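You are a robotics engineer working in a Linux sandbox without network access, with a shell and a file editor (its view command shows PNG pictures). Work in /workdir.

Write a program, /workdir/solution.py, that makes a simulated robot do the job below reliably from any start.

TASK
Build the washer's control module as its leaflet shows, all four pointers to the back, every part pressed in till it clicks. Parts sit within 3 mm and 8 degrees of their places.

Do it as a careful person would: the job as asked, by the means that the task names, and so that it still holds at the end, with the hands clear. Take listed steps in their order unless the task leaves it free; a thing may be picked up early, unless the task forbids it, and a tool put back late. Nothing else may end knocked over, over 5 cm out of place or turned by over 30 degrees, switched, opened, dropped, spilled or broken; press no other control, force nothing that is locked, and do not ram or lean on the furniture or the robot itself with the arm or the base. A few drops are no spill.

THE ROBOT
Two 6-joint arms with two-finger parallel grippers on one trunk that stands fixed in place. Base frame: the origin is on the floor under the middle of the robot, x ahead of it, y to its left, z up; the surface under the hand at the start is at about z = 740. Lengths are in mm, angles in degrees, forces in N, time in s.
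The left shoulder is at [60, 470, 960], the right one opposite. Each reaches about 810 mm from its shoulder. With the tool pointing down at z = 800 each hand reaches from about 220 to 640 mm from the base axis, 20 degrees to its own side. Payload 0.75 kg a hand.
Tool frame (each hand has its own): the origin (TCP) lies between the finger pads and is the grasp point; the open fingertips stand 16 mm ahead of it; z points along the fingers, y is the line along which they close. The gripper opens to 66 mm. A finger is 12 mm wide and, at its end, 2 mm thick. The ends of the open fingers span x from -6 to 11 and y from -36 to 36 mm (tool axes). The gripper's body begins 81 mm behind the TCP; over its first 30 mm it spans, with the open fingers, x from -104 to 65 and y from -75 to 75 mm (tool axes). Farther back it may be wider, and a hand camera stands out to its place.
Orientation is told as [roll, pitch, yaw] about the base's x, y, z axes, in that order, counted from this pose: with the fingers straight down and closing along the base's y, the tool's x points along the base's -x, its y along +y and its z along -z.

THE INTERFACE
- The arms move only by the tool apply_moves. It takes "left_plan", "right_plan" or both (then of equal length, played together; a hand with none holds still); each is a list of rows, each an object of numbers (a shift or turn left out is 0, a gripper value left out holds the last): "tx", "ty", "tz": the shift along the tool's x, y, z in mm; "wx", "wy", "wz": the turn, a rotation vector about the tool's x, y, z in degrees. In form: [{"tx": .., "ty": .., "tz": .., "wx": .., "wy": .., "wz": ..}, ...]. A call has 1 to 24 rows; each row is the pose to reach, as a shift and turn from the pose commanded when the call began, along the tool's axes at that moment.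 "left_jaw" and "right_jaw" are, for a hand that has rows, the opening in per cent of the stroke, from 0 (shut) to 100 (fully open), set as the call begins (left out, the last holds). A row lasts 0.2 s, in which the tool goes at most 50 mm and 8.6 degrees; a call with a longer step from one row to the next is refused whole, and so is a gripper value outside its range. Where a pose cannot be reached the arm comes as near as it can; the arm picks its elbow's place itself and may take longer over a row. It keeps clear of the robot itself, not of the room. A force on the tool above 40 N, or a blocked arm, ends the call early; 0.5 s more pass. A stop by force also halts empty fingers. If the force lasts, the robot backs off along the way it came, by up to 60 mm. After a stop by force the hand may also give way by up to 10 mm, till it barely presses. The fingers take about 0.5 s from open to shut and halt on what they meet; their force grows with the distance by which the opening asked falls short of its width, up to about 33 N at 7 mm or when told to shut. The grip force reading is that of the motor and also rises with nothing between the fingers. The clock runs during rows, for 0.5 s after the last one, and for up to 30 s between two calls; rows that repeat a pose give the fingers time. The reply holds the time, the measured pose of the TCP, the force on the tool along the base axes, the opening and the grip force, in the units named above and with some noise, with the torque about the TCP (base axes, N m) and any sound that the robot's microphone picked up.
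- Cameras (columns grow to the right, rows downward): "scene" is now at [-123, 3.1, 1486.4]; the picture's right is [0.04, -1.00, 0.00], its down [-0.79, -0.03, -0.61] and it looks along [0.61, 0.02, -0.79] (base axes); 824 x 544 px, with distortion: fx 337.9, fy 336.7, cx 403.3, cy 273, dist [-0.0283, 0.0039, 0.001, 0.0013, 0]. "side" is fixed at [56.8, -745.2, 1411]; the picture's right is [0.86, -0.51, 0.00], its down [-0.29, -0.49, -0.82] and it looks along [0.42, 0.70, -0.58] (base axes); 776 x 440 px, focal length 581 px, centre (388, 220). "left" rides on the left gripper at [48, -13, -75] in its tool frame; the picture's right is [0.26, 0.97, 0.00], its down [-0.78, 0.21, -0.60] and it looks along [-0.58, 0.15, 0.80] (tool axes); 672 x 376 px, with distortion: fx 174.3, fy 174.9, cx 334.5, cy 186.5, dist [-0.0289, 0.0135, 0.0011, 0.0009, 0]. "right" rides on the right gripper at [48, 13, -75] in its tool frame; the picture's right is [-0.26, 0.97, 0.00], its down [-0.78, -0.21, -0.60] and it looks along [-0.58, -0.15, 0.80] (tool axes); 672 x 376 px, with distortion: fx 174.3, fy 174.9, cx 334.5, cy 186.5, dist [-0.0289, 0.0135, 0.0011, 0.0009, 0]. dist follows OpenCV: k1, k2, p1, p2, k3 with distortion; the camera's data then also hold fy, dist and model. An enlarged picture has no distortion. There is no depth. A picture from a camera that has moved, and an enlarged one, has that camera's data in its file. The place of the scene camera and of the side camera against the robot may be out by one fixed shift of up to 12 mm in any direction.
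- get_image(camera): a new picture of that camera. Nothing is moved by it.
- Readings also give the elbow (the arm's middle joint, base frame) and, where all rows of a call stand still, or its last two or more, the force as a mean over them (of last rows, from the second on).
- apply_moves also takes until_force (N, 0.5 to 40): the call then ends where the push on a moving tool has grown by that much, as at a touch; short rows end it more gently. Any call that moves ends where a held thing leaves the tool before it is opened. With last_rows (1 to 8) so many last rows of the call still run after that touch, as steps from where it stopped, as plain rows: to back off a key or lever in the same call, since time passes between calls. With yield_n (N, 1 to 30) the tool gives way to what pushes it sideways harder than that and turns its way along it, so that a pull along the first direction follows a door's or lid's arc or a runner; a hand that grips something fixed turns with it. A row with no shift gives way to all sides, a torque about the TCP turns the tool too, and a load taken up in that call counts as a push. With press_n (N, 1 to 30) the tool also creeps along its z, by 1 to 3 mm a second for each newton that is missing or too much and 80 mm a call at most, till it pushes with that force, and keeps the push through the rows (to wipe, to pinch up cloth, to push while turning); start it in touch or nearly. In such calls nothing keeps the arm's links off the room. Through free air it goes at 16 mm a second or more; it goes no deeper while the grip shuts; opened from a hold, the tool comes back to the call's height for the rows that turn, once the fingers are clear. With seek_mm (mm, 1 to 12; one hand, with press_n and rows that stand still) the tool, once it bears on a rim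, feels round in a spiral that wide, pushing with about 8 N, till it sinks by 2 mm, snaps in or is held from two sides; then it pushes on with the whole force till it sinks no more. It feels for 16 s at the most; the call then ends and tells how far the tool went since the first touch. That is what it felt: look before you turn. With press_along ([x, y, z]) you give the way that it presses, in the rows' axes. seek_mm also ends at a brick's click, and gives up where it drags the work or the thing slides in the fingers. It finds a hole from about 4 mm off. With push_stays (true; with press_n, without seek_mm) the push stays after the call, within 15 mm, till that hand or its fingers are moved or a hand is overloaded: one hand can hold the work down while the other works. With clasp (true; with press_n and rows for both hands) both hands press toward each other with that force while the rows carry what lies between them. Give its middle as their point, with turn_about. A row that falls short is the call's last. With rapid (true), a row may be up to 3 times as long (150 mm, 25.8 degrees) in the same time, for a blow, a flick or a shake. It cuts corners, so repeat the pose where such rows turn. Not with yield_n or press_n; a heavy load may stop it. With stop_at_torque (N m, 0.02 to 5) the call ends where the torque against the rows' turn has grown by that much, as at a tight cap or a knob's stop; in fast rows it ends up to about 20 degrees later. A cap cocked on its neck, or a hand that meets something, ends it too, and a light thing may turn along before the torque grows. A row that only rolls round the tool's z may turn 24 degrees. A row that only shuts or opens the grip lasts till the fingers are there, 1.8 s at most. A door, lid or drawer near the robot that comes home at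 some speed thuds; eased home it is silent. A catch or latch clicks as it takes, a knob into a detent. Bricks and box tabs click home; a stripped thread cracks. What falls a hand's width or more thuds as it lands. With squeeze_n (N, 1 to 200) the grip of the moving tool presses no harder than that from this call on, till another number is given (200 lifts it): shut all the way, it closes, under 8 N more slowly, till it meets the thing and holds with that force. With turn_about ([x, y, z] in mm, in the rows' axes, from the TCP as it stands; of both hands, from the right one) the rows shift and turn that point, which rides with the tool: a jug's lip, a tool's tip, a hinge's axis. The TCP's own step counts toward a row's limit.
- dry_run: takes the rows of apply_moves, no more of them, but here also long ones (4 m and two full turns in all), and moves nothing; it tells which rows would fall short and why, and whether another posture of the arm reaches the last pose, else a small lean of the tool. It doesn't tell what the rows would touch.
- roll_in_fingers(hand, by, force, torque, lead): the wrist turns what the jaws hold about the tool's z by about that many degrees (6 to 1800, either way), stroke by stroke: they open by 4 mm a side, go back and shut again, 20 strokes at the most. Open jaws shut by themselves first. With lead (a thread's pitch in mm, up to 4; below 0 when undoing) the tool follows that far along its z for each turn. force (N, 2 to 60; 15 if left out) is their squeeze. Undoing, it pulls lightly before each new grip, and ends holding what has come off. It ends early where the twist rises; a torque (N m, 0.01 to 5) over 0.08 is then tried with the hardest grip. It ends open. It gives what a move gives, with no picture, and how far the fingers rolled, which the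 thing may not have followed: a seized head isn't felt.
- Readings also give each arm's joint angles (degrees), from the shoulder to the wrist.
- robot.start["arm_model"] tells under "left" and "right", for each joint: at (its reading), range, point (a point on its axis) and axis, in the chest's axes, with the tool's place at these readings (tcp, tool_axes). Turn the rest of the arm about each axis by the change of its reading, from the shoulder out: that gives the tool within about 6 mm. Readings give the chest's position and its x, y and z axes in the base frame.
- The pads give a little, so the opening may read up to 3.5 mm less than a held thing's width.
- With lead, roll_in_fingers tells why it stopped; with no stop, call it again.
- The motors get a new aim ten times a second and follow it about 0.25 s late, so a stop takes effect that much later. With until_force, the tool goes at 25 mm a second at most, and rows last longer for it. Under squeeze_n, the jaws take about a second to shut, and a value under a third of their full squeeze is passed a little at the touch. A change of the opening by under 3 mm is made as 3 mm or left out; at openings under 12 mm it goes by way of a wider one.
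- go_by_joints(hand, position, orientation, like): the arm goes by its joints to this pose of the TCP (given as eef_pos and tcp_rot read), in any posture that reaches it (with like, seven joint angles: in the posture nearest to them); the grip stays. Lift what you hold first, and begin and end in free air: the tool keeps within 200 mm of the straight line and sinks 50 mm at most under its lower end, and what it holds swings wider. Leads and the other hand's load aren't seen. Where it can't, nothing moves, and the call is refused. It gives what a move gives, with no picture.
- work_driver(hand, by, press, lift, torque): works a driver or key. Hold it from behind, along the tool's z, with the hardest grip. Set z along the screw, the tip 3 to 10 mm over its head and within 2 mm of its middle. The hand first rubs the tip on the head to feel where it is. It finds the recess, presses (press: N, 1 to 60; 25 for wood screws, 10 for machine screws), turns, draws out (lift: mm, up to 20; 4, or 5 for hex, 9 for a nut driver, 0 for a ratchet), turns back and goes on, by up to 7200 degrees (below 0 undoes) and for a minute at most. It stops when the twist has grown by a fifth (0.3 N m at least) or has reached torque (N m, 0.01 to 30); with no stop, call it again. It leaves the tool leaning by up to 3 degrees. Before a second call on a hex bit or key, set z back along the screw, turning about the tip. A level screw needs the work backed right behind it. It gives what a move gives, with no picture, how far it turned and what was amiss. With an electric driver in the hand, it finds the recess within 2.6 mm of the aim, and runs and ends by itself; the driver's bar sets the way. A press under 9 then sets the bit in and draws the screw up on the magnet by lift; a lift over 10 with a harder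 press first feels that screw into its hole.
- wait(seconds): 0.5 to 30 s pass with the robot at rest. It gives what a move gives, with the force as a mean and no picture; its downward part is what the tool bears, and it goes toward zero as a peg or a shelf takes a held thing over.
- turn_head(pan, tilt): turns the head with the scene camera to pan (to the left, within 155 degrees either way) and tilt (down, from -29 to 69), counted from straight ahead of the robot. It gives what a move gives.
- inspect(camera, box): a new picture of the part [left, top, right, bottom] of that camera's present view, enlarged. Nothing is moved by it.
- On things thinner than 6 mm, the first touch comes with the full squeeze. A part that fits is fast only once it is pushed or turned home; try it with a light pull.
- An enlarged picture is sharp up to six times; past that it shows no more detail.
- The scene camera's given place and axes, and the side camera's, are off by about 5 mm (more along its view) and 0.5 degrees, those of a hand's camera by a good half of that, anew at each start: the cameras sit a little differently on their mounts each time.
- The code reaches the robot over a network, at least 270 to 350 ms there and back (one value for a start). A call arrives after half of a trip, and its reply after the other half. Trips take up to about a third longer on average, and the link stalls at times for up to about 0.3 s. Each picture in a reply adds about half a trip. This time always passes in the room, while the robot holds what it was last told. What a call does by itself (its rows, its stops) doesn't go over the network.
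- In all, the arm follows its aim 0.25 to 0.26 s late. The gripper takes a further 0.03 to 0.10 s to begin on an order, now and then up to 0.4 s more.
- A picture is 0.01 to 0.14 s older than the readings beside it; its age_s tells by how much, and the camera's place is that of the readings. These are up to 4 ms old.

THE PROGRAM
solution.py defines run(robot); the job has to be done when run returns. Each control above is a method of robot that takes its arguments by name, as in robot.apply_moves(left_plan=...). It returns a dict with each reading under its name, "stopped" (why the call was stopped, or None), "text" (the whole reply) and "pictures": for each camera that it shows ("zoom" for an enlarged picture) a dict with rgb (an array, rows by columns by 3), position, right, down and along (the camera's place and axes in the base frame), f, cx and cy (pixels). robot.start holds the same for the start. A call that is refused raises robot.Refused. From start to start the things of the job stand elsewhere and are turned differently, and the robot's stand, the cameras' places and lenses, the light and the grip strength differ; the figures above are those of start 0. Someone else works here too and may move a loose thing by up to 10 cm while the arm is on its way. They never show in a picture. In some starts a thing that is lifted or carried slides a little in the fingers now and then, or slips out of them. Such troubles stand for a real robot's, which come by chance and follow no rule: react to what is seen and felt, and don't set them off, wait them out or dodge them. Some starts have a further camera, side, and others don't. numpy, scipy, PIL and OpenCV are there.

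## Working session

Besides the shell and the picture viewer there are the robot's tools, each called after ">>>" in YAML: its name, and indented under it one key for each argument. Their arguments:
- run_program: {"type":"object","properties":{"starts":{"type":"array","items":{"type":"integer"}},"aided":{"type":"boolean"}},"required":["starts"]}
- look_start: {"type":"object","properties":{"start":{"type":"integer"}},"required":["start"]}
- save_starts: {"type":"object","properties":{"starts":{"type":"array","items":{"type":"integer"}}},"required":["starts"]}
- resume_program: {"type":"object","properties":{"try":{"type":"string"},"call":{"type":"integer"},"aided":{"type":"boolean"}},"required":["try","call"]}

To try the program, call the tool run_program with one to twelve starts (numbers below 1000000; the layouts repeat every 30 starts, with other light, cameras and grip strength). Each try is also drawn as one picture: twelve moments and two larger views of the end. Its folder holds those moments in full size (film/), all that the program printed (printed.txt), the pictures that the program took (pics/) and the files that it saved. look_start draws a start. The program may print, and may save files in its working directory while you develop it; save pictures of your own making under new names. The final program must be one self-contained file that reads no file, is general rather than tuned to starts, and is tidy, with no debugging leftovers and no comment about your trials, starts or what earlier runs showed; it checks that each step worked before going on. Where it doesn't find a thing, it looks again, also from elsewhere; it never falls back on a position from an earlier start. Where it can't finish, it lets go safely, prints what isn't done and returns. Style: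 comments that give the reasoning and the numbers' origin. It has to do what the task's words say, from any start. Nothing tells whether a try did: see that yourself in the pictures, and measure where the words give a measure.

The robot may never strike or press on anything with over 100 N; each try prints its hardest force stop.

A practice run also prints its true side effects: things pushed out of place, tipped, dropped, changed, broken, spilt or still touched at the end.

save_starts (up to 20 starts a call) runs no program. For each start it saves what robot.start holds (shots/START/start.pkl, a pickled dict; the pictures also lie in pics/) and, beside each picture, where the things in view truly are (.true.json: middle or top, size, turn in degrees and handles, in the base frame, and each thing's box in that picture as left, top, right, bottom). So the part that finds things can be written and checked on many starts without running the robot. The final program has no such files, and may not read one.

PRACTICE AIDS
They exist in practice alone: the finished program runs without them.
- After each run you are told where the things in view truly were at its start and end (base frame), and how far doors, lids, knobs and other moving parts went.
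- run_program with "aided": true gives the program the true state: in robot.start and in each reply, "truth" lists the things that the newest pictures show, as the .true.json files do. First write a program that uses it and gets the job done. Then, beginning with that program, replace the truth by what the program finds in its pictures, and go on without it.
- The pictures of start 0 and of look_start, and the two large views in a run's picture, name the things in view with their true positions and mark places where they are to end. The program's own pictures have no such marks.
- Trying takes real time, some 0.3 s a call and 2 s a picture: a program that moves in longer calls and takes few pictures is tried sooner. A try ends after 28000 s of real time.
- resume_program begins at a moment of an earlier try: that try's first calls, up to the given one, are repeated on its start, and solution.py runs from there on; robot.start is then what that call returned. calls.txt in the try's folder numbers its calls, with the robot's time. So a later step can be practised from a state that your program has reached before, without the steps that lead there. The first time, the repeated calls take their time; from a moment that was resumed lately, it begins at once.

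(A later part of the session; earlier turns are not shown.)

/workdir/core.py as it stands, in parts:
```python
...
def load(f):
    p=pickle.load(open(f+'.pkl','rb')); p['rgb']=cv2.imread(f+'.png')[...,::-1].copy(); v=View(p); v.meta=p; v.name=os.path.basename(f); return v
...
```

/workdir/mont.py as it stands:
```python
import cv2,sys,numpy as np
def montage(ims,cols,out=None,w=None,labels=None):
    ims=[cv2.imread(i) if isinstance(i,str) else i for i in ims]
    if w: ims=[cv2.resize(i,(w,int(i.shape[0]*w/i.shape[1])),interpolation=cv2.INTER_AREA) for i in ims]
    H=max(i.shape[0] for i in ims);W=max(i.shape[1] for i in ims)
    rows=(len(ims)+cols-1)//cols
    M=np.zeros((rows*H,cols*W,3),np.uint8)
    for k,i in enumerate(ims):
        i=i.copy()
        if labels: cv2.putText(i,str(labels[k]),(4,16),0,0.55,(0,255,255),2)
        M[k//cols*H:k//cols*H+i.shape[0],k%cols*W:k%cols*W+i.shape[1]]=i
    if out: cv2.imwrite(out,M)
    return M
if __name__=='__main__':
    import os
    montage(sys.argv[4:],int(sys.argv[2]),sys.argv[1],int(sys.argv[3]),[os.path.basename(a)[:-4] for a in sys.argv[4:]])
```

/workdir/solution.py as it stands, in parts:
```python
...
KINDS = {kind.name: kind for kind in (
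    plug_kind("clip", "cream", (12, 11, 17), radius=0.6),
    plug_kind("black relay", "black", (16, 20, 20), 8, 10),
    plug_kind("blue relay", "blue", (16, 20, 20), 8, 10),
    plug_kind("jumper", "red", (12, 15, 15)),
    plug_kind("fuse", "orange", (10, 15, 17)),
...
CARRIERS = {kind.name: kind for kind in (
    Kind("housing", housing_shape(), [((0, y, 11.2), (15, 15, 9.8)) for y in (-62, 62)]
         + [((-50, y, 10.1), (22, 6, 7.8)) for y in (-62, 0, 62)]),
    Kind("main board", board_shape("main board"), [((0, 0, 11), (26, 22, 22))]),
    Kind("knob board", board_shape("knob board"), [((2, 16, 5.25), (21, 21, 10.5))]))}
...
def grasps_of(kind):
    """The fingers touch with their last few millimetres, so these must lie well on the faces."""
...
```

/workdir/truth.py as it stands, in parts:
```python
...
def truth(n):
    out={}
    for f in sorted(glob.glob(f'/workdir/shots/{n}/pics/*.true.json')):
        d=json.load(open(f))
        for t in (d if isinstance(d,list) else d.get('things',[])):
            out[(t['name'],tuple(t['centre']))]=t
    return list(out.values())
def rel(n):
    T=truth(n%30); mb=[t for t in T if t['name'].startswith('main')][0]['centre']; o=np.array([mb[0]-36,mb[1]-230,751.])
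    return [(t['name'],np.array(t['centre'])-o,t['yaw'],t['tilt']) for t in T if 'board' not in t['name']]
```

```bash
cd /workdir && cat xdev.py x_setup.py exp.py core.py truth.py
```

```text
import pickle, time, os, re, json, glob
np.set_printoptions(precision=2,suppress=True,linewidth=200)
def save(view,name,**extra):
    cv2.imwrite(name+'.png',view.rgb[...,::-1])
    pickle.dump(dict({k:v for k,v in vars(view).items() if k not in('rgb','image','covers')},**extra),open(name+'.vw','wb'))
def loadv(f):
    v=View.__new__(View); vars(v).update(pickle.load(open(f+'.vw','rb'))); v.rgb=cv2.imread(f+'.png')[...,::-1].copy()
    v.image=cv2.GaussianBlur(v.rgb.astype(np.float32),(0,0),0.8); v.covers=[]
    return v
class Tap:
    """counts calls"""
    def __init__(self,robot,n=0): self.robot=robot; self.n=n; self.start=robot.start; self.Refused=robot.Refused; self.clock=0
    def __getattr__(self,name):
        f=getattr(self.robot,name)
        def call(**k):
            self.n+=1; r=f(**k); self.clock=r.get('clock',self.clock); self.truth=r.get('truth',getattr(self,'truth',None) if 'truth' in vars(self) else None); return r
        return call
def start_number():
    m=re.search(r'start(\d+)',os.getcwd()); return int(m.group(1)) if m else -1
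SHOT=[0]
def shot(view,label,*things):
    im=None
    for shape,T in things: im=draw(view,shape,T,view.covers,im)
    SHOT[0]+=1
    cv2.imwrite('s%03d_%s.jpg'%(SHOT[0],label.replace(' ','_')),view.rgb[...,::-1] if im is None else im)
def setup(robot,cal=True):
    os.makedirs('/workdir/cache',exist_ok=True); cf='/workdir/cache/%d.pkl'%start_number()
    arms=[Arm(robot,n) for n in('left','right')]
    for a in arms: a.jump(park_pose(a))
    robot.turn_head(pan=0,tilt=50)
    pic=robot.get_image(camera='scene')['pictures']['scene']
    tray=find_mat(View(pic))
    view=mosaic(robot,pic,apply(tray,rectangle(-55,0,0,480,900)))
    stage=Shape().add(TRAY,np.eye(4))
    for n,k in CARRIERS.items(): stage.add(k.shape,STAND_PLACES[n])
    if os.path.exists(cf):
        tray,view.T,cals=pickle.load(open(cf,'rb'))
        for a,c in zip(arms,cals): a.offsets,a.mount,a.base,a.lag,a.white=c
    else:
        tray,share,_=search(view,stage,tray,60,[8,8,8,.7,.7,2],turns=(-1,0,1),depths=(-12,0,12)); print('tray',motion_of(tray),share)
        level=shift(*tray[:2,3],TABLE_HEIGHT+MAT_HEIGHT)@spin(heading(tray[:3,0])); view.T=level@inverse(tray)@view.T; tray=level
        for a in arms:
            print(calibrate(a,tray,stage),a.offsets,motion_of(a.mount))
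            a.travel(park_pose(a),tray[2,3]+85)
        pickle.dump((tray,view.T,[(a.offsets,a.mount,a.base,a.lag,a.white) for a in arms]),open(cf,'wb'))
    view.white=white_of([view],tray)
    save(view,'scene',tray=tray)
    return arms,tray,view
GR={}
def gr(kind):
    if kind.name not in GR: GR[kind.name]=grasps_of(kind)
    return GR[kind.name]
def tell(arm,label):
    print('%d %s F %s'%(arm.robot.n,label,arm.force.round(0)), *re.findall(r'heard[^\n]*',arm.reply['text']))
def choose(arms,bench,part,goals):
    g=gr(part.kind); room=Room(bench.relief(part))
    here=g.prices(arms,part.T,room); ends=np.array([g.prices(arms,T,room) for T in goals])
    total=here+g.costs+ends
    e,a,k=np.unravel_index(total.argmin(),total.shape)
    if np.isfinite(total.min()): print('plan',part.kind.name,arms[a].name,'%.1f'%total.min(),'lean %.0f %.0f'%(angle_between((part.T@g.poses[k])[:3,2],-EZ),angle_between((goals[e]@g.poses[k])[:3,2],-EZ)),'tip',apply(g.poses[k],TIP),g.widths[k])
    return (arms[a],g.poses[k],g.widths[k],goals[e]) if np.isfinite(total.min()) else None
def pick(arm,bench,part,G,width,lift=30):
    kind=part.kind; high=bench.level+80
    arm.travel(shift(0,0,35)@part.T@G,high,(width+8)/.66)
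    size=70 if kind.name in KINDS else 160
    view=arm.look(part.middle,size)
    T,share,_=fit([view],kind.shape,part.T,spread_for(part.T,2,.7,1,4),bench.covers(view,part.middle,part))
    print('hover',share.round(2),motion_of(inverse(part.T)@T)); shot(view,'hover',(kind.shape,T)); part.T=T
    if share<.6: raise Trouble('moved')
    arm.glide(shift(0,0,14)@T@G); ok=arm.settle(shift(0,0,14)@T@G)
    arm.glide(T@G,5); ok2=arm.settle(T@G,tolerance=(1.5,1.5,1),tries=2)
    print('at',ok,ok2,apply(arm.T,TIP)-apply(T@G,TIP))
    view=arm.look(part.middle,size); shot(view,'open',(kind.shape,T))
    arm.grip(0,4); tell(arm,'shut'); G1=inverse(T)@arm.T
    if lift: arm.glide(shift(0,0,lift)@arm.T,10)
    G2=in_hand(arm,part,G1)
    return G2
def in_hand(arm,part,G,label='held'):
    kind=part.kind; T=arm.T@inverse(G)
    view=arm.look(apply(T,kind.middle),70 if kind.name in KINDS else 160)
    # square the part to the fingers
    y=G[:3,1]; want=unit(y*(1,1,0)) if kind.round else np.round(y)
    tip=apply(G,TIP); h=min(kind.handles,key=lambda h:np.linalg.norm(h[0]-tip))[0]
    Gs=pose(rot(np.degrees(np.cross(y,want)))@G[:3,:3]); Gs[:3,3]=tip-want*((tip-h)@want)-Gs[:3,:3]@TIP
    prior=view.tool@inverse(Gs)
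    lever=shift(tip)@pose(Gs[:3,:3]); carry=np.kron(np.eye(2),lever[:3,:3]); carry[:3,3:]=np.cross(tip,lever[:3,:3].T).T*np.pi/180
    cov=carry@np.diag(np.array([2,.8,2,.4,4,.4])**2)@carry.T
    if kind.round: cov[5,5]+=16
    T2,share,C=fit([view],kind.shape,prior,cov)
    G2=inverse(T2)@view.tool
    print(label,share.round(2),'vs last',motion_of(G@inverse(G2)),'vs square',motion_of(inverse(prior)@T2)[[1,3,5]],'open %.1f'%arm.opening); shot(view,label,(kind.shape,T2))
    return G2
def poke(arm,bench,part,T,forces=(4,8,12,16,20,24,28,32)):
    kind=part.kind; R=pose(arm.T[:3,:3]); pts=hand_points(0); low=apply(R,pts); point=pts[low[:,2]<low[:,2].min()+.7].mean(0)
    top=apply(T,(0,0,kind.height)); P=shift(top-apply(R,point))@R
    arm.glide(shift(0,0,8)@P,jaw=0); arm.settle(shift(0,0,6)@P,point,(1,1,2),3); arm.glide(shift(0,0,2)@P,2)
    for F in forces:
        arm.press([F]*3); tell(arm,'poke %d %s'%(F,apply(inverse(T),apply(arm.T,point))-(0,0,kind.height)))
        if 'snap' in arm.reply['text']: break
    arm.press([10,0]); arm.glide(shift(0,0,25)@P,8,jaw=60)
def insert(arm,bench,part,G,carrier,seat,entry):
    kind=part.kind
    arm.travel(shift(0,0,entry+14)@carrier.T@seat@G,bench.level+85)
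    G=in_hand(arm,part,G,'held2')
    view=arm.look(apply(carrier.T,seat[:3,3]),120 if kind.name in KINDS else 220); held=view.tool@inverse(G)
    view.covers=view.covers+[(kind.shape,held,1.)]
    T,share,_=fit([view],carrier.kind.shape,carrier.T,(2,2,1,.5,.5,1.5),bench.covers(view,apply(carrier.T,seat[:3,3]),part,carrier,reach=100))
    print('carrier',share.round(2),motion_of(inverse(carrier.T)@T)); shot(view,'carrier',(carrier.kind.shape,T)); carrier.T=T
    goal=T@seat@G; point=apply(inverse(G),(0,0,-kind.pins))
    arm.glide(shift(0,0,entry+3)@goal); ok=arm.settle(shift(0,0,entry+3)@goal,point,(.6,.6,1.2))
    def where(): return motion_of(inverse(T@seat)@arm.T@inverse(G))
    print('above',ok,where())
    for z in np.arange(entry-1,-.1,-2):
        arm.glide(shift(0,0,z)@goal,2); tell(arm,'down %.0f %s'%(z,where()[:3]))
        if where()[2]>z+1.6: break
    view=arm.look(apply(T,seat[:3,3]),70 if kind.name in KINDS else 200); shot(view,'down',(kind.shape,T@seat))
    snap=False
    if where()[2]>entry-3.2: print('BLOCKED')
    for F in (4,8,12,16,19,22):
        h=arm.press([F]*3); tell(arm,'press %d %s'%(F,where()[:3]))
        if 'snap' in h: snap=True; break
    arm.press([4,0]); G=in_hand(arm,part,G,'pressed'); print(where())
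    arm.grip(arm.opening+6,3); tell(arm,'open')
    arm.glide(shift(0,0,25)@arm.T,8)
    part.T=T@seat
    def seated():
        view=arm.look(part.middle,70 if kind.name in KINDS else 200)
        T2,share,_=max([fit([view],kind.shape,part.T@shift(0,0,z),(2,2,2,4,4,4),bench.covers(view,part.middle,part)) for z in(0,3,6)],key=lambda r:r[1]); print('seated',share.round(2),motion_of(inverse(part.T)@T2)); shot(view,'seated',(kind.shape,T2))
        return T2
    T2=seated()
    if not snap and (inverse(part.T)@T2)[2,3]<4.5: poke(arm,bench,part,T2 if kind.name in KINDS else T2@shift(kind.handles[0][0]*(1,1,0))); seated()
def boards(arms,bench):
    housing=bench.carriers['housing']; goal=shift(-100,0,0)@housing.T
    arm,G,width,_=choose(arms,bench,housing,[goal])
    G=pick(arm,bench,housing,G,width,lift=0)
    arm.glide(shift(0,0,.5)@goal@G,10); tell(arm,'dragged'); G=in_hand(arm,housing,G); housing.T=arm.T@inverse(G); print(motion_of(inverse(goal)@housing.T))
    arm.grip(width+8); arm.travel(park_pose(arm),bench.level+85)
    for name,seat in BOARD_PLACES.items():
        part=bench.carriers[name]
        arm,G,width,_=choose(arms,bench,part,[housing.T@seat])
        G=pick(arm,bench,part,G,width)
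        insert(arm,bench,part,G,housing,seat,8.6)
        arm.travel(park_pose(arm),bench.level+85)
def run(robot):
    robot=Tap(robot)
    arms,tray,view=setup(robot)
    bench=Bench(tray); bench.discover(view); print('missing',dict(bench.missing()))
    if start_number()==12: return boards(arms,bench)
    done=0
    for name,on,place in [STEPS[3][3],*STEPS[1][:2],*STEPS[3][:2],*STEPS[0]]:
        carrier=bench.carriers[on]
        for part in [p for p in bench.parts if p.kind.name==name and not p.seat]:
            seats=[shift(place)]+([] if part.kind.round else [shift(place)@spin(180)])
            plan=choose(arms,bench,part,[carrier.T@s for s in seats])
            if plan is None: continue
            arm,G,width,goal=plan; seat=inverse(carrier.T)@goal; part.seat=1
            try:
                G=pick(arm,bench,part,G,width)
                insert(arm,bench,part,G,carrier,seat,part.kind.pins or 14.3)
            except Trouble as e:
                print('TROUBLE',e)
                if 'moved' not in str(e): return
            arm.travel(park_pose(arm),bench.level+85); done+=1
            break
        if done==4: break

_run=run
def run(robot):
    import contextlib
    with open('log.txt','w',buffering=1) as f, contextlib.redirect_stdout(f): _run(robot)
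import glob,os,pickle
_here=os.path.dirname(os.path.abspath(__file__))
for _f in sorted(glob.glob(_here+'/src/[a-y]_*.py')):
    exec(compile(open(_f).read(),_f,'exec'))
np.set_printoptions(precision=2,suppress=True,linewidth=160)
from mont import montage
def load(f):
    p=pickle.load(open(f+'.pkl','rb')); p['rgb']=cv2.imread(f+'.png')[...,::-1].copy(); v=View(p); v.meta=p; v.name=os.path.basename(f); return v
def loadv(f):
    f=f[:-3] if f.endswith('.vw') else f
    v=View.__new__(View); vars(v).update(pickle.load(open(f+'.vw','rb'))); v.rgb=cv2.imread(f+'.png')[...,::-1].copy()
    v.image=cv2.GaussianBlur(v.rgb.astype(np.float32),(0,0),0.8); v.name=os.path.basename(f)
    v.white=getattr(v,'white',np.full(3,200.))
    v.covers=[(fingers_shape(v.opening),v.tool,1.5)] if hasattr(v,'opening') else []
    return v
import json,glob,numpy as np
def truth(n):
    out={}
    for f in sorted(glob.glob(f'/workdir/shots/{n}/pics/*.true.json')):
        d=json.load(open(f))
        for t in (d if isinstance(d,list) else d.get('things',[])):
            out[(t['name'],tuple(t['centre']))]=t
    return list(out.values())
def rel(n):
    T=truth(n%30); mb=[t for t in T if t['name'].startswith('main')][0]['centre']; o=np.array([mb[0]-36,mb[1]-230,751.])
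    return [(t['name'],np.array(t['centre'])-o,t['yaw'],t['tilt']) for t in T if 'board' not in t['name']]
```

```bash
cd /workdir; ls runs | tail -40; python - <<'E'
from truth import *
for n in (0,6,9,11):
    T=truth(n); mb=[t for t in T if t['name'].startswith('main')][0]['centre']
    print(n,'tray',mb[0]-36,mb[1]-230)
    print('; '.join('%s %s y%d t%d'%(a,b.astype(int).tolist(),c,d) for a,b,c,d in rel(n)))
E
```

```text
009_start1
010_start0
011_start0
012_start0
012_start1
013_start1
013_start2
013_start3
013_start4
013_start5
013_start6
013_start7
013_start8
014_start0
014_start4
015_start0
015_start12
015_start3
015_start6
016_start0
016_start30
016_start60
016_start90
017_start30
018_start30
019_start0
019_start11
019_start14
019_start6
019_start9
020_start9
021_start9
022_start9
023_start9
024_start9
025_start6
025_start9
026_start11
026_start6
026_start9
0 tray 520.0 -30.0
nylon clip [-152, -43, 7] y99 t94; nylon clip [-170, -137, 7] y-19 t94; black relay [119, 262, -1] y-58 t61; blue relay [-16, 295, 8] y170 t90; blue relay [-30, 120, 8] y-159 t90; black relay [-85, 146, 8] y-97 t90; jumper plug [-180, 266, 6] y-84 t90; plug-in fuse [-148, 319, 5] y-90 t90; cycle dial [-91, -334, 9] y-112 t0; option knob [-145, -189, 9] y-175 t0; option knob [-133, -2, 9] y-58 t0; option knob [-168, -231, 9] y57 t0; display module [-185, 83, 10] y-4 t0; green key [114, -130, -3] y-82 t53
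6 tray 520.0 70.0
nylon clip [-146, -6, 7] y92 t94; nylon clip [140, -198, -4] y-61 t94; black relay [99, 67, 8] y-112 t90; blue relay [-157, 127, 8] y-166 t90; blue relay [-178, 310, 8] y85 t90; black relay [-201, 272, 8] y-87 t90; jumper plug [-93, 205, 6] y69 t90; plug-in fuse [-146, 301, 5] y-31 t90; cycle dial [-171, -305, 9] y-105 t0; option knob [-161, -54, 9] y-27 t0; option knob [-175, -171, 9] y97 t0; option knob [-158, -112, 9] y62 t0; display module [-108, 106, 10] y1 t0; green key [94, -269, 6] y-158 t90
9 tray 520.0 20.0
nylon clip [-213, -217, 7] y-178 t98; nylon clip [-172, -185, 7] y-24 t94; black relay [-137, 282, 8] y62 t90; blue relay [-168, 244, 8] y75 t90; blue relay [-182, 277, 8] y107 t90; black relay [-112, 71, 8] y-81 t90; jumper plug [-161, 187, 6] y-13 t90; plug-in fuse [-199, -68, 5] y27 t90; cycle dial [-69, -153, 9] y5 t0; option knob [-115, 19, 9] y-70 t0; option knob [-105, -98, 9] y-60 t0; option knob [-70, -309, 9] y-107 t0; display module [-97, 285, 10] y95 t0; green key [-180, -311, 6] y-13 t90
11 tray 520.0 20.0
nylon clip [-193, -327, 7] y90 t94; nylon clip [-21, -182, 7] y-45 t94; black relay [-14, 271, 8] y-43 t90; blue relay [102, 288, 8] y-102 t90; blue relay [-102, 39, 8] y-1 t90; black relay [-176, 296, 8] y-11 t90; jumper plug [-106, 332, 6] y-94 t90; plug-in fuse [-212, 290, 5] y88 t90; cycle dial [-205, -260, 9] y86 t0; option knob [-157, -224, 9] y101 t0; option knob [91, -274, 9] y-73 t0; option knob [-197, -145, 9] y162 t0; display module [-213, 174, 10] y-112 t0; green key [-192, 115, 6] y-58 t90
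```

View /workdir/start0/pics/000_scene.png

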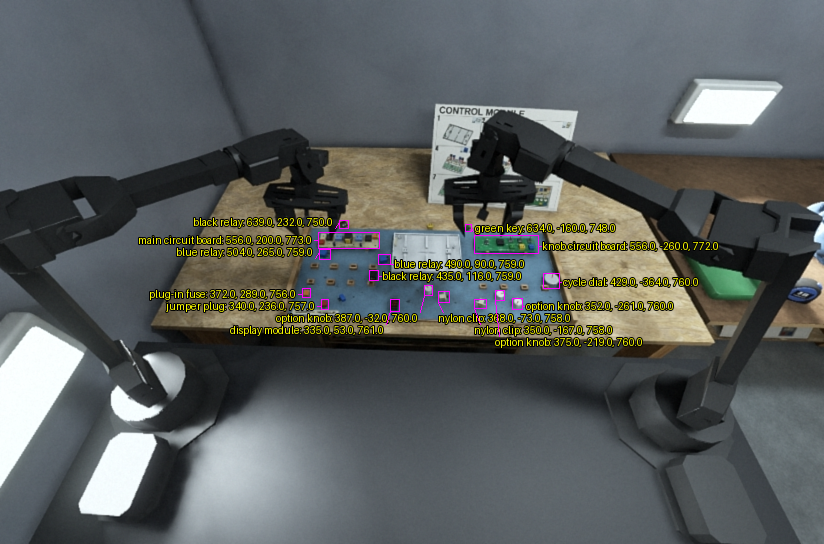

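```bash
cd /workdir && ls runs/019_start0 | head -30; ls runs/015_start12 | head -50; ls tmp | head -80; python - <<'E'
import cv2
im=cv2.imread('/workdir/runs/019_start0/scene.png'); print(im.shape)
cv2.imwrite('/workdir/tmp/v.jpg',cv2.resize(im,None,fx=0.62,fy=0.62,interpolation=cv2.INTER_AREA))
E
```

```text
calls.txt
film
film.png
log.txt
pics
printed.txt
s001_hover.jpg
s002_open.jpg
s003_held.jpg
s004_held2.jpg
s005_carrier.jpg
s006_down.jpg
s007_pressed.jpg
s008_seated.jpg
s009_seated.jpg
s010_hover.jpg
s011_open.jpg
s012_held.jpg
s013_held2.jpg
s014_carrier.jpg
s015_down.jpg
s016_pressed.jpg
s017_seated.jpg
scene.png
scene.vw
solution.py
calls.txt
film
film.png
log.txt
pics
printed.txt
s001_hover.jpg
s002_open.jpg
s003_held.jpg
s004_held.jpg
s005_hover.jpg
s006_open.jpg
s007_held.jpg
s008_held2.jpg
s009_carrier.jpg
s010_down.jpg
s011_pressed.jpg
s012_seated.jpg
scene.png
scene.vw
solution.py
S.pkl
ba_h.pkl
ba_k.pkl
ba_m.pkl
body.png
body.py
calo.py
col.py
det.py
ev.py
jf.py
jf2.py
jf3.py
lab.py
m.png
m2.png
mh.png
mk.png
mm.png
o.png
sceneT.pkl
stats.py
tab.py
(830, 2284, 3)
```

View /workdir/tmp/v.jpg

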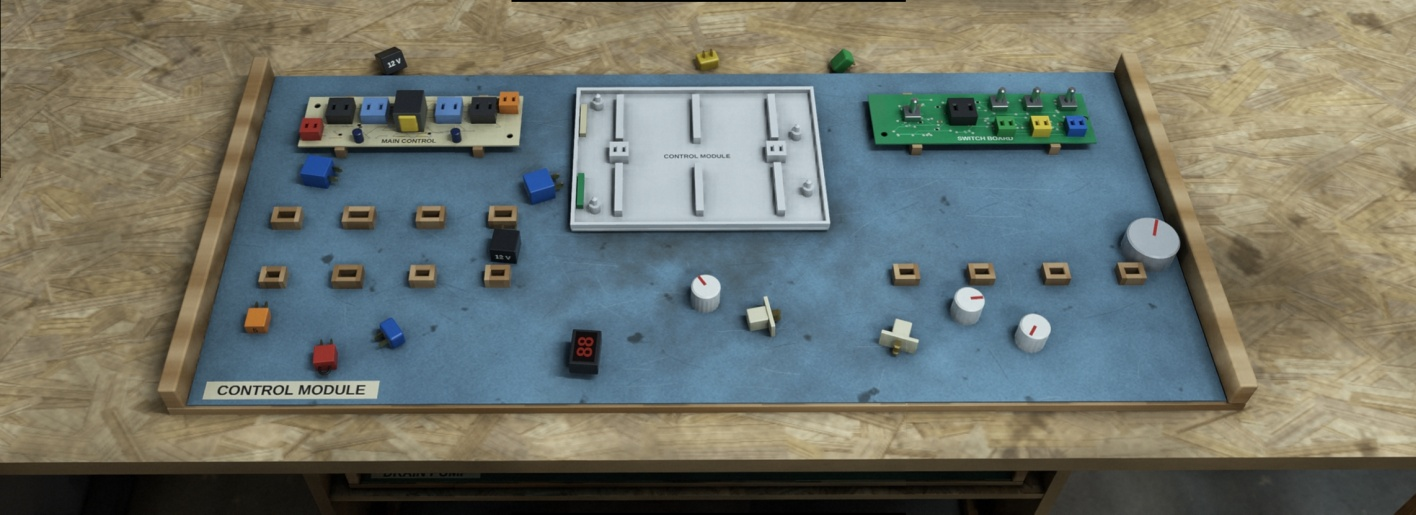

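View /workdir/runs/015_start12/film.png

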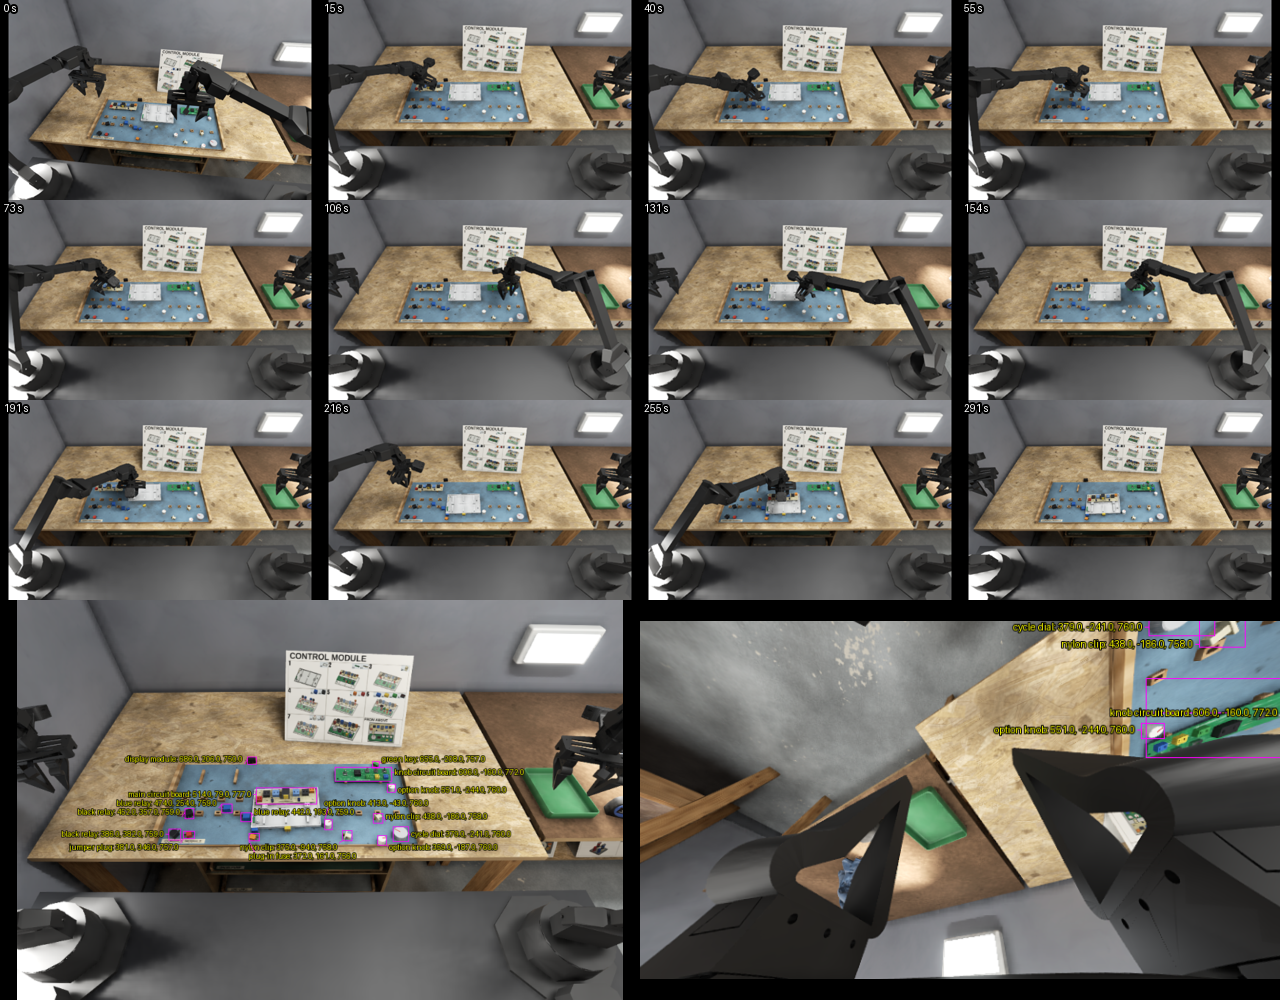

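```bash
cd /workdir && cat runs/015_start12/printed.txt | tail -50; python - <<'E'
import json,glob
f=sorted(glob.glob('/workdir/shots/0/pics/*.true.json'))[0]
d=json.load(open(f)); print(type(d)); print(json.dumps(d)[:900])
E
```

```text
Traceback (most recent call last):
  File "solution.py", line 1760, in run
    with open('log.txt','w',buffering=1) as f, contextlib.redirect_stdout(f): _run(robot)
                                                                              ~~~~^^^^^^^
  File "solution.py", line 1740, in run
    if start_number()==12: return boards(arms,bench)
                                  ~~~~~~^^^^^^^^^^^^
  File "solution.py", line 1732, in boards
    arm,G,width,_=choose(arms,bench,part,[housing.T@seat])
    ^^^^^^^^^^^^^
TypeError: cannot unpack non-iterable NoneType object
<class 'dict'>
{"time_s": 0.0, "things": [{"name": "nylon clip", "centre": [368.0, -73.0, 758.0], "size": [14.0, 26.0, 24.0], "yaw": 99.0, "tilt": 94, "foot_top_z": [750.0, 766.0], "box": [88, 26, 127, 56]}, {"name": "nylon clip", "centre": [350.0, -167.0, 758.0], "size": [14.0, 26.0, 24.0], "yaw": -19.0, "tilt": 94, "foot_top_z": [750.0, 766.0], "box": [-117, -67, -5, -2]}, {"name": "main circuit board", "centre": [556.0, 200.0, 773.0], "size": [176.0, 54.0, 24.0], "yaw": -90.0, "tilt": 0, "foot_top_z": [761.0, 785.0], "box": [260, 169, 343, 199]}, {"name": "knob circuit board", "centre": [556.0, -260.0, 772.0], "size": [176.0, 54.0, 22.0], "yaw": -90.0, "tilt": 0, "foot_top_z": [761.0, 783.0], "box": [-113, 111, -87, 118]}, {"name": "black relay", "centre": [639.0, 232.0, 750.0], "size": [20.0, 16.0, 28.0], "yaw": -58.0, "tilt": 61, "foot_top_z": [736.0, 764.0], "box": [304, 203, 316, 213]}, {"name":
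```

```bash
cd /workdir && grep -l "seek_mm" runs/*/solution.py | head; grep -l "press_n" runs/*/solution.py | head -3; cat exp3b.py | head -60; python - <<'E'
from core import *
import time
for n,k in {**KINDS,**CARRIERS}.items():
    t=time.time(); g=grasps_of(k); print(n,len(g.poses),round(time.time()-t,1))
E
```

```text
runs/016_start0/solution.py
runs/016_start30/solution.py
runs/016_start60/solution.py
runs/016_start90/solution.py
runs/016_start0/solution.py
runs/016_start30/solution.py
runs/016_start60/solution.py
TURN=180
def resumed(robot):
    n=start_number(); now=robot.start
    robot.start=pickle.load(open('/workdir/shots/%d/start.pkl'%n,'rb'))
    arms=[Arm(robot,k) for k in('left','right')]
    tray,_,cals=pickle.load(open('/workdir/cache/%d.pkl'%n,'rb'))
    for a,c in zip(arms,cals): a.offsets,a.mount,a.base,a.lag,a.white=c
    return arms,tray
def tell(arm,label):
    print('%d %s F %s'%(arm.robot.n,label,arm.force.round(0)), *re.findall(r'heard[^\n]*',arm.reply['text']))
def press2(arm,forces,anchor):
    torque=arm.jacobian(anchor+arm.offsets)[:3].T@-EZ*180/np.pi/1000
    lag=arm.lag.mean(0).copy(); lag[1]=arm.lag[1,1]
    a=anchor.copy(); a[1]=arm.read[1]
    return arm.play([arm.given_pose(a+lag+JOINT_GIVE*torque*f) for f in forces])
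def run(robot):
    robot=Tap(robot); arms,tray=resumed(robot); arm=arms[0]
    arm.take(robot.wait(seconds=.5)); arm.aim=arm.given_pose(arm.read+arm.lag.mean(0))
    arm.glide(shift(0,0,60)@arm.T,15); arm.jump(arm.given_pose(arm.read))
    bench=Bench(tray); board=bench.carriers['main board']; kind=KINDS['blue relay']; seat=shift(6,30,10.5)
    top=apply(board.T@seat,(0,0,23)); az=heading(top-arm.shoulder)
    lean=next(l for l in range(0,45,2) if arm.strain(tool_pose(top,az,l,90))<.5); print('lean',lean)
    def look(label):
        view=arm.look(top,130)
        board.T,share,_=search(view,board.kind.shape,board.T,40,(8,8,1,1,1,4),[(kind.shape,board.T@seat@shift(0,0,3),2.)]); print('board',share,motion_of(inverse(tray)@board.T))
        view=arm.look(top,60)
        T,share,_=max([fit([view],kind.shape,board.T@seat@shift(0,0,z),(1,1,2,3,4,2),bench.covers(view,top)) for z in(0,3,6)],key=lambda r:r[1]); print(label,share,motion_of(inverse(board.T@seat)@T)); shot(view,label,(kind.shape,T),(board.kind.shape,board.T))
        print([ (t['name'],t['centre'],t['yaw'],t['tilt']) for t in robot.truth if 'relay' in t['name'] and t['centre'][2]>770 or 'main' in t['name']])
        return T
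    def side(label):
        arm.travel(tool_pose(top+(-10,0,12),0,50,0),bench.level+85,jaw=100); look(label)
        view=arm.look(top-(0,0,22),30); shot(view,label+'_gap'); save(view,label)
    def press_all(fs):
        anchor=arm.read.copy(); z=apply(arm.T,TIP)
        for F in fs:
            try: h=press2(arm,[F]*3,anchor)
            except Trouble as e: print(e); h=arm.reply['text']; break
            tell(arm,'press %d %s'%(F,apply(arm.T,TIP)-z))
            if F==23: print(h)
            if 'snap' in h: break
        press2(arm,[10,0],anchor)

    G=tool_pose((0,0,13.5),0,0,0); home=board.T@seat
    arm.travel(shift(0,0,25)@home@G,bench.level+85,jaw=45); T=look('over'); home=board.T@seat
    arm.glide(shift(0,0,12)@home@G); arm.settle(shift(0,0,12)@home@G); arm.glide(shift(0,0,4.5)@home@G,4); arm.grip(0,4); tell(arm,'shut')
    G=inverse(shift(0,0,4.5)@home)@arm.T
    arm.glide(shift(0,0,14)@arm.T,3); tell(arm,'pulled'); view=arm.look(top,130); shot(view,'pulled')
    print([ (t['name'],t['centre'],t['yaw'],t['tilt']) for t in robot.truth if 'relay' in t['name'] and t['centre'][2]>770 or 'main' in t['name']])
    if [t for t in robot.truth if 'main' in t['name']][0]['centre'][2]>776: return
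    goal=home@spin(TURN)@G
    q=arm.joints(shift(0,0,30)@goal); print(q,arm.q)
    arm.travel(shift(0,0,22)@goal,bench.level+85)
    view=arm.look(top-(0,0,10),70); T,share,_=fit([view],kind.shape,view.tool@inverse(G),(1,1,1,1,2,1)); G=inverse(T)@view.tool; shot(view,'held',(kind.shape,T)); print('held',share)
    view=arm.look(top-(0,0,20),120); view.covers=view.covers+[(kind.shape,T,1.)]
    board.T,share,_=fit([view],board.kind.shape,board.T,(2,2,1,.5,.5,1.5)); home=board.T@seat; goal=home@spin(TURN)@G; print(share)
    point=apply(inverse(G),(0,0,-8))
    arm.glide(shift(0,0,10)@goal); arm.settle(shift(0,0,10)@goal,point,(.5,.5,1.2))
    arm.glide(shift(0,0,5)@goal,2); print(motion_of(inverse(goal)@arm.T))
    press_all((4,8,12,16,19)); print(motion_of(inverse(goal)@arm.T))
    arm.grip(28); arm.glide(shift(0,0,30)@arm.T,8)
clip 858 0.3
black relay 11616 2.2
blue relay 11616 1.8
jumper 5280 0.8
fuse 4828 0.9
display 6432 1.4
green key 2976 0.6
yellow key 2976 0.6
blue key 2976 0.6
dial 7172 1.8
knob 7160 1.9
housing 668 0.8
main board 1913 1.0
knob board 1393 0.7
```

```bash
cd /workdir && cat exp3.py | head -70; cat runs/019_start6/log.txt | grep -v settle | head -70; tail -3 runs/019_start6/calls.txt
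```

```text
def resumed(robot):
    n=start_number(); now=robot.start
    robot.start=pickle.load(open('/workdir/shots/%d/start.pkl'%n,'rb'))
    arms=[Arm(robot,k) for k in('left','right')]
    tray,_,cals=pickle.load(open('/workdir/cache/%d.pkl'%n,'rb'))
    for a,c in zip(arms,cals): a.offsets,a.mount,a.base,a.lag,a.white=c
    return arms,tray
def tell(arm,label):
    print('%d %s F %s'%(arm.robot.n,label,arm.force.round(0)), *re.findall(r'heard[^\n]*',arm.reply['text']))
def press2(arm,forces,anchor):
    torque=arm.jacobian(anchor+arm.offsets)[:3].T@-EZ*180/np.pi/1000
    lag=arm.lag.mean(0).copy(); lag[1]=arm.lag[1,1]
    a=anchor.copy(); a[1]=arm.read[1]
    return arm.play([arm.given_pose(a+lag+JOINT_GIVE*torque*f) for f in forces])
def run(robot):
    robot=Tap(robot); arms,tray=resumed(robot); arm=arms[0]
    arm.take(robot.wait(seconds=.5)); arm.aim=arm.given_pose(arm.read+arm.lag.mean(0))
    arm.glide(shift(0,0,60)@arm.T,15); arm.jump(arm.given_pose(arm.read))
    bench=Bench(tray); board=bench.carriers['main board']; kind=KINDS['blue relay']; seat=shift(6,30,10.5)
    top=apply(board.T@seat,(0,0,23)); az=heading(top-arm.shoulder)
    lean=next(l for l in range(0,45,2) if arm.strain(tool_pose(top,az,l,90))<.5); print('lean',lean)
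    def look(label):
        view=arm.look(top,130)
        board.T,share,_=search(view,board.kind.shape,board.T,40,(8,8,1,1,1,4),[(kind.shape,board.T@seat@shift(0,0,3),2.)]); print('board',share,motion_of(inverse(tray)@board.T))
        view=arm.look(top,60)
        T,share,_=max([fit([view],kind.shape,board.T@seat@shift(0,0,z),(1,1,2,3,4,2),bench.covers(view,top)) for z in(0,3,6)],key=lambda r:r[1]); print(label,share,motion_of(inverse(board.T@seat)@T)); shot(view,label,(kind.shape,T),(board.kind.shape,board.T))
        print([ (t['name'],t['centre'],t['yaw'],t['tilt']) for t in robot.truth if 'relay' in t['name'] and t['centre'][2]>770 or 'main' in t['name']])
        return T
    arm.travel(tool_pose(top+(0,0,25),az,lean,90),bench.level+85,jaw=60)
    T=look('before'); top=apply(T,(0,0,20)); P=tool_pose(top,az,lean,90)
    arm.glide(shift(0,0,6)@P,jaw=0); arm.settle(shift(0,0,6)@P,TIP,(1,1,2),3); arm.glide(shift(0,0,0)@P,2)
    anchor=arm.read.copy()
    for F in (4,8,12,16,20,23,26,29,32,35,38):
        try: h=press2(arm,[F]*3,anchor)
        except Trouble as e: print(e); h=arm.reply['text']; break
        tell(arm,'poke %d %s'%(F,apply(arm.T,TIP)-top))
        if 'snap' in h: break
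    press2(arm,[10,0],anchor); arm.glide(shift(0,0,25)@P,8,jaw=60); look('after')
_run=run
def run(robot):
    import contextlib
    with open('log.txt','w',buffering=1) as f, contextlib.redirect_stdout(f): _run(robot)
tray [522.43  74.45 740.51   0.22   0.21   0.17] 0.9336824522812558
left 8 [0.4 0.5 0.8 0.1 0.6 0.3 0.8 0.3]
True [-0.11 -0.49 -0.19 -0.12 -0.4   1.38] [ 2.02 -1.7  -0.42 -0.15 -0.16 -0.02]
right 8 [0.6 0.3 0.7 0.6 1.8 0.7 0.5 0.9]
True [ 0.52 -0.22  0.51 -1.11 -0.47  0.06] [ 2.72 -2.8  -0.37 -0.12  0.29  0.  ]
missing {'clip': 1}
plan blue relay left 5.5 lean 50 40 tip [ 0.    0.   14.33] 20.0
hover 0.93 [-0.5   0.97 -1.09  0.82 -0.4  -0.68]
at True True [-0.46 -1.07  0.41]
64 shut F [ 1. -0. -0.]
held 0.96 vs last [ 0.96 -1.21  1.7  -0.14  0.2   0.18] vs square [0.06 0.07 0.29] open 18.5
held2 0.97 vs last [ 0.02 -0.2   0.75 -0.02  0.6   0.06] vs square [-0.14  0.04  0.35] open 18.5
carrier 0.94 [ 0.01 -0.38  0.43 -0.01 -0.03  0.14]
above False [-0.28 -0.71 12.07 -0.31 -0.01 -0.44]
77 down 7 [-0.23 -0.09  8.73] F [-1.  0.  3.]
BLOCKED
79 press 4 [ 0.22 -0.17  7.51] F [ 3. -2.  4.]
80 press 8 [ 1.21 -0.45  7.  ] F [ 3. -1.  7.]
81 press 12 [ 2.16 -0.79  6.37] F [ 1.  0. 15.]
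82 press 16 [ 2.26 -0.89  6.37] F [ 4. -2. 17.]
83 press 19 [ 2.69 -0.99  6.16] F [ 6. -2. 19.]
84 press 22 [ 3.4  -0.97  5.85] F [ 6. -3. 20.]
pressed 0.95 vs last [-0.92  0.16  0.37 -0.03  3.03 -0.17] vs square [0.02 0.   0.18] open 18.5
[ 3.02 -0.45  6.3   0.35  2.66 -0.27]
87 open F [ 1. -0. -1.]
seated 0.98 [ 2.61 -0.28  4.29  0.84  2.83 -0.05]
93 poke 4 [ 1.06 -0.18  1.01] F [ 0. -1. 11.]
94 poke 8 [ 1.26 -0.99  0.63] F [ 1. -2. 12.]
95 poke 12 [ 2.65 -2.04 -0.12] F [-2. -0. 15.]
96 poke 16 [ 3.95 -2.51 -1.28] F [-1. -2. 18.]
97 poke 20 [ 4.68 -2.71 -1.66] F [ 1. -3. 22.]
98 poke 24 [ 4.77 -2.71 -1.65] F [ 6. -4. 24.]
99 poke 28 [ 5.82 -2.71 -2.01] F [ 7. -3. 26.]
100 poke 32 [ 6.34 -2.74 -2.1 ] F [ 9. -4. 27.]
seated 0.49 [ 1.69 -0.7   8.05  0.04  3.7  -0.15]
plan blue relay left 6.3 lean 40 50 tip [ 2.25  0.   14.33] 20.0
hover 0.09 [-0.03  1.4   0.41  0.24  0.09  0.05]
TROUBLE moved
plan yellow key right 3.5 lean 40 50 tip [0.  0.  5.5] 18.0
hover 0.83 [ 0.02  0.16 -0.64  1.51  0.54  0.37]
at False False [-0.42 -0.49 -1.19]
123 shut F [-0. -2. -0.]
held 0.89 vs last [-1.49  0.52  0.07  0.19  1.28 -0.28] vs square [ 0.28 -0.02 -0.01] open 16.9
held2 0.93 vs last [-0.69 -0.08 -0.14 -0.06  1.06 -0.02] vs square [ 0.19 -0.08 -0.03] open 16.9
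carrier 0.96 [ 0.15 -0.34  0.1   0.14  0.06  0.02]
above False [ 1.42  0.77  8.78  0.08 -0.03  0.1 ]
137 down 6 [-0.62 -0.69  7.2 ] F [-4. -3.  2.]
138 down 4 [-0.57 -1.21  6.32] F [0. 0. 2.]
BLOCKED
140 press 4 [-0.45 -1.22  6.11] F [2. 1. 7.]
141 press 8 [-0.29 -1.14  6.13] F [ 4.  3. 10.]
142 press 12 [-0.14 -1.25  6.05] F [ 4.  1. 14.]
143 press 16 [-0.02 -1.06  5.64] F [ 4.  2. 16.]
144 press 19 [ 0.02 -1.02  5.57] F [ 3.  3. 21.]
145 press 22 [ 0.33 -0.89  5.57] F [ 5.  4. 21.]
pressed 0.97 vs last [ 0.    0.14  0.06 -0.    0.19  0.  ] vs square [ 0.34 -0.08 -0.03] open 16.9
[ 0.42 -0.45  5.93  0.28  1.12  1.1 ]
148 open F [ 1.  1. -0.]
seated 0.65 [ 1.9   0.03  1.86  0.2   3.11 -0.62]
155 poke 4 [ 3.88  1.95 -4.12] F [-0.  0.  2.]
156 poke 8 [  9.29   4.46 -14.28] F [1. 1. 2.]
157 poke 12 [ 17.68   7.42 -25.39] F [0. 1. 6.]
158 poke 16 [ 20.98   7.68 -28.67] F [ 0.  1. 15.]
159 poke 20 [ 23.93   8.8  -32.06] F [ 4.  3. 18.]
160 poke 24 [ 24.33   9.   -32.04] F [ 7.  4. 21.]
161 poke 28 [ 24.34   8.92 -32.05] F [ 9.  5. 22.]
162 poke 32 [ 24.42   8.94 -32.04] F [10.  7. 24.]
seated 0.59 [ 2.57 -1.16  8.64 -1.69 -5.61  1.86]
plan clip left 4.5 lean 39 55 tip [ 0.  0. 10.] 12.0
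hover 0.49 [-1.1   0.23 -0.49 -0.14  0.1  -0.25]
167 388.5 s apply_moves
168 388.9 s inspect
169 393.8 s apply_moves
```

```bash
cd /workdir && grep -n -B12 -A14 "seek_mm" runs/016_start0/solution.py | cut -c1-260 | head -60; for s in 0 30 60 90; do echo == $s; grep -v settle runs/016_start$s/printed.txt | tail -22 | cut -c1-200; done
```

```text
1704-    def where(): return motion_of(inverse(T@seat)@arm.T@inverse(G))
1705-    print('above',ok,where())
1706-    for z in np.arange(entry-1,-.1,-2):
1707-        arm.glide(shift(0,0,z)@goal,2); tell(arm,'down %.0f %s'%(z,where()[:3]))
1708-        if where()[2]>z+1.6: break
1709-    n=start_number()
1710-    def side(label):
1711-        pic=arm.robot.start['pictures']['scene']; 
1712-        view=arm.look(apply(T,seat[:3,3]),50); shot(view,label)
1713-    side('down')
1714-    if n in(0,90):
1715-        down=(inverse(arm.aim)[:3,:3]@-EZ).tolist()
1716:        r=arm.robot.apply_moves(**{arm.name+'_plan':[{}]*3},press_n=22,seek_mm=3,press_along=down); print(r['text']); arm.take(r); print(where()); side('seek'); return
1717-    if n==30:
1718-        base=arm.T
1719-        for dx,dy in [(0,0),(0,1),(0,2),(0,3),(0,1),(0,-1),(0,-2),(0,-3),(0,0),(2,0),(4,0),(0,0),(-2,0),(-4,0),(0,0)]:
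1720-            q=arm.joints(shift(dx,dy,0)@base); torque=arm.jacobian(q)[:3].T@-EZ*180/np.pi/1000
1721-            lag=arm.lag.mean(0)+(arm.lag[1]-arm.lag[0])/2*np.clip(torque/.02,-1,1)
1722-            arm.play([arm.given_pose(q-arm.offsets+lag+JOINT_GIVE*torque*5)]*3); tell(arm,'wiggle %d %d %s'%(dx,dy,where()[:3]))
1723-        side('wiggled')
1724-    for F in (4,8,12,16,19,22,25,28):
1725-        h=arm.press([F]*5); tell(arm,'press %d %s'%(F,where()[:3]))
1726-        if F>10: G=in_hand(arm,part,G,'pressed'); print(where())
1727-        if 'snap' in h: break
1728-    arm.press([4,0]); arm.grip(arm.opening+6,3); arm.glide(shift(0,0,25)@arm.T,8); side('end')
1729-def boards(arms,bench):
1730-    housing=bench.carriers['housing']; goal=shift(-100,0,0)@housing.T
== 0
== 30
== 60
== 90
```

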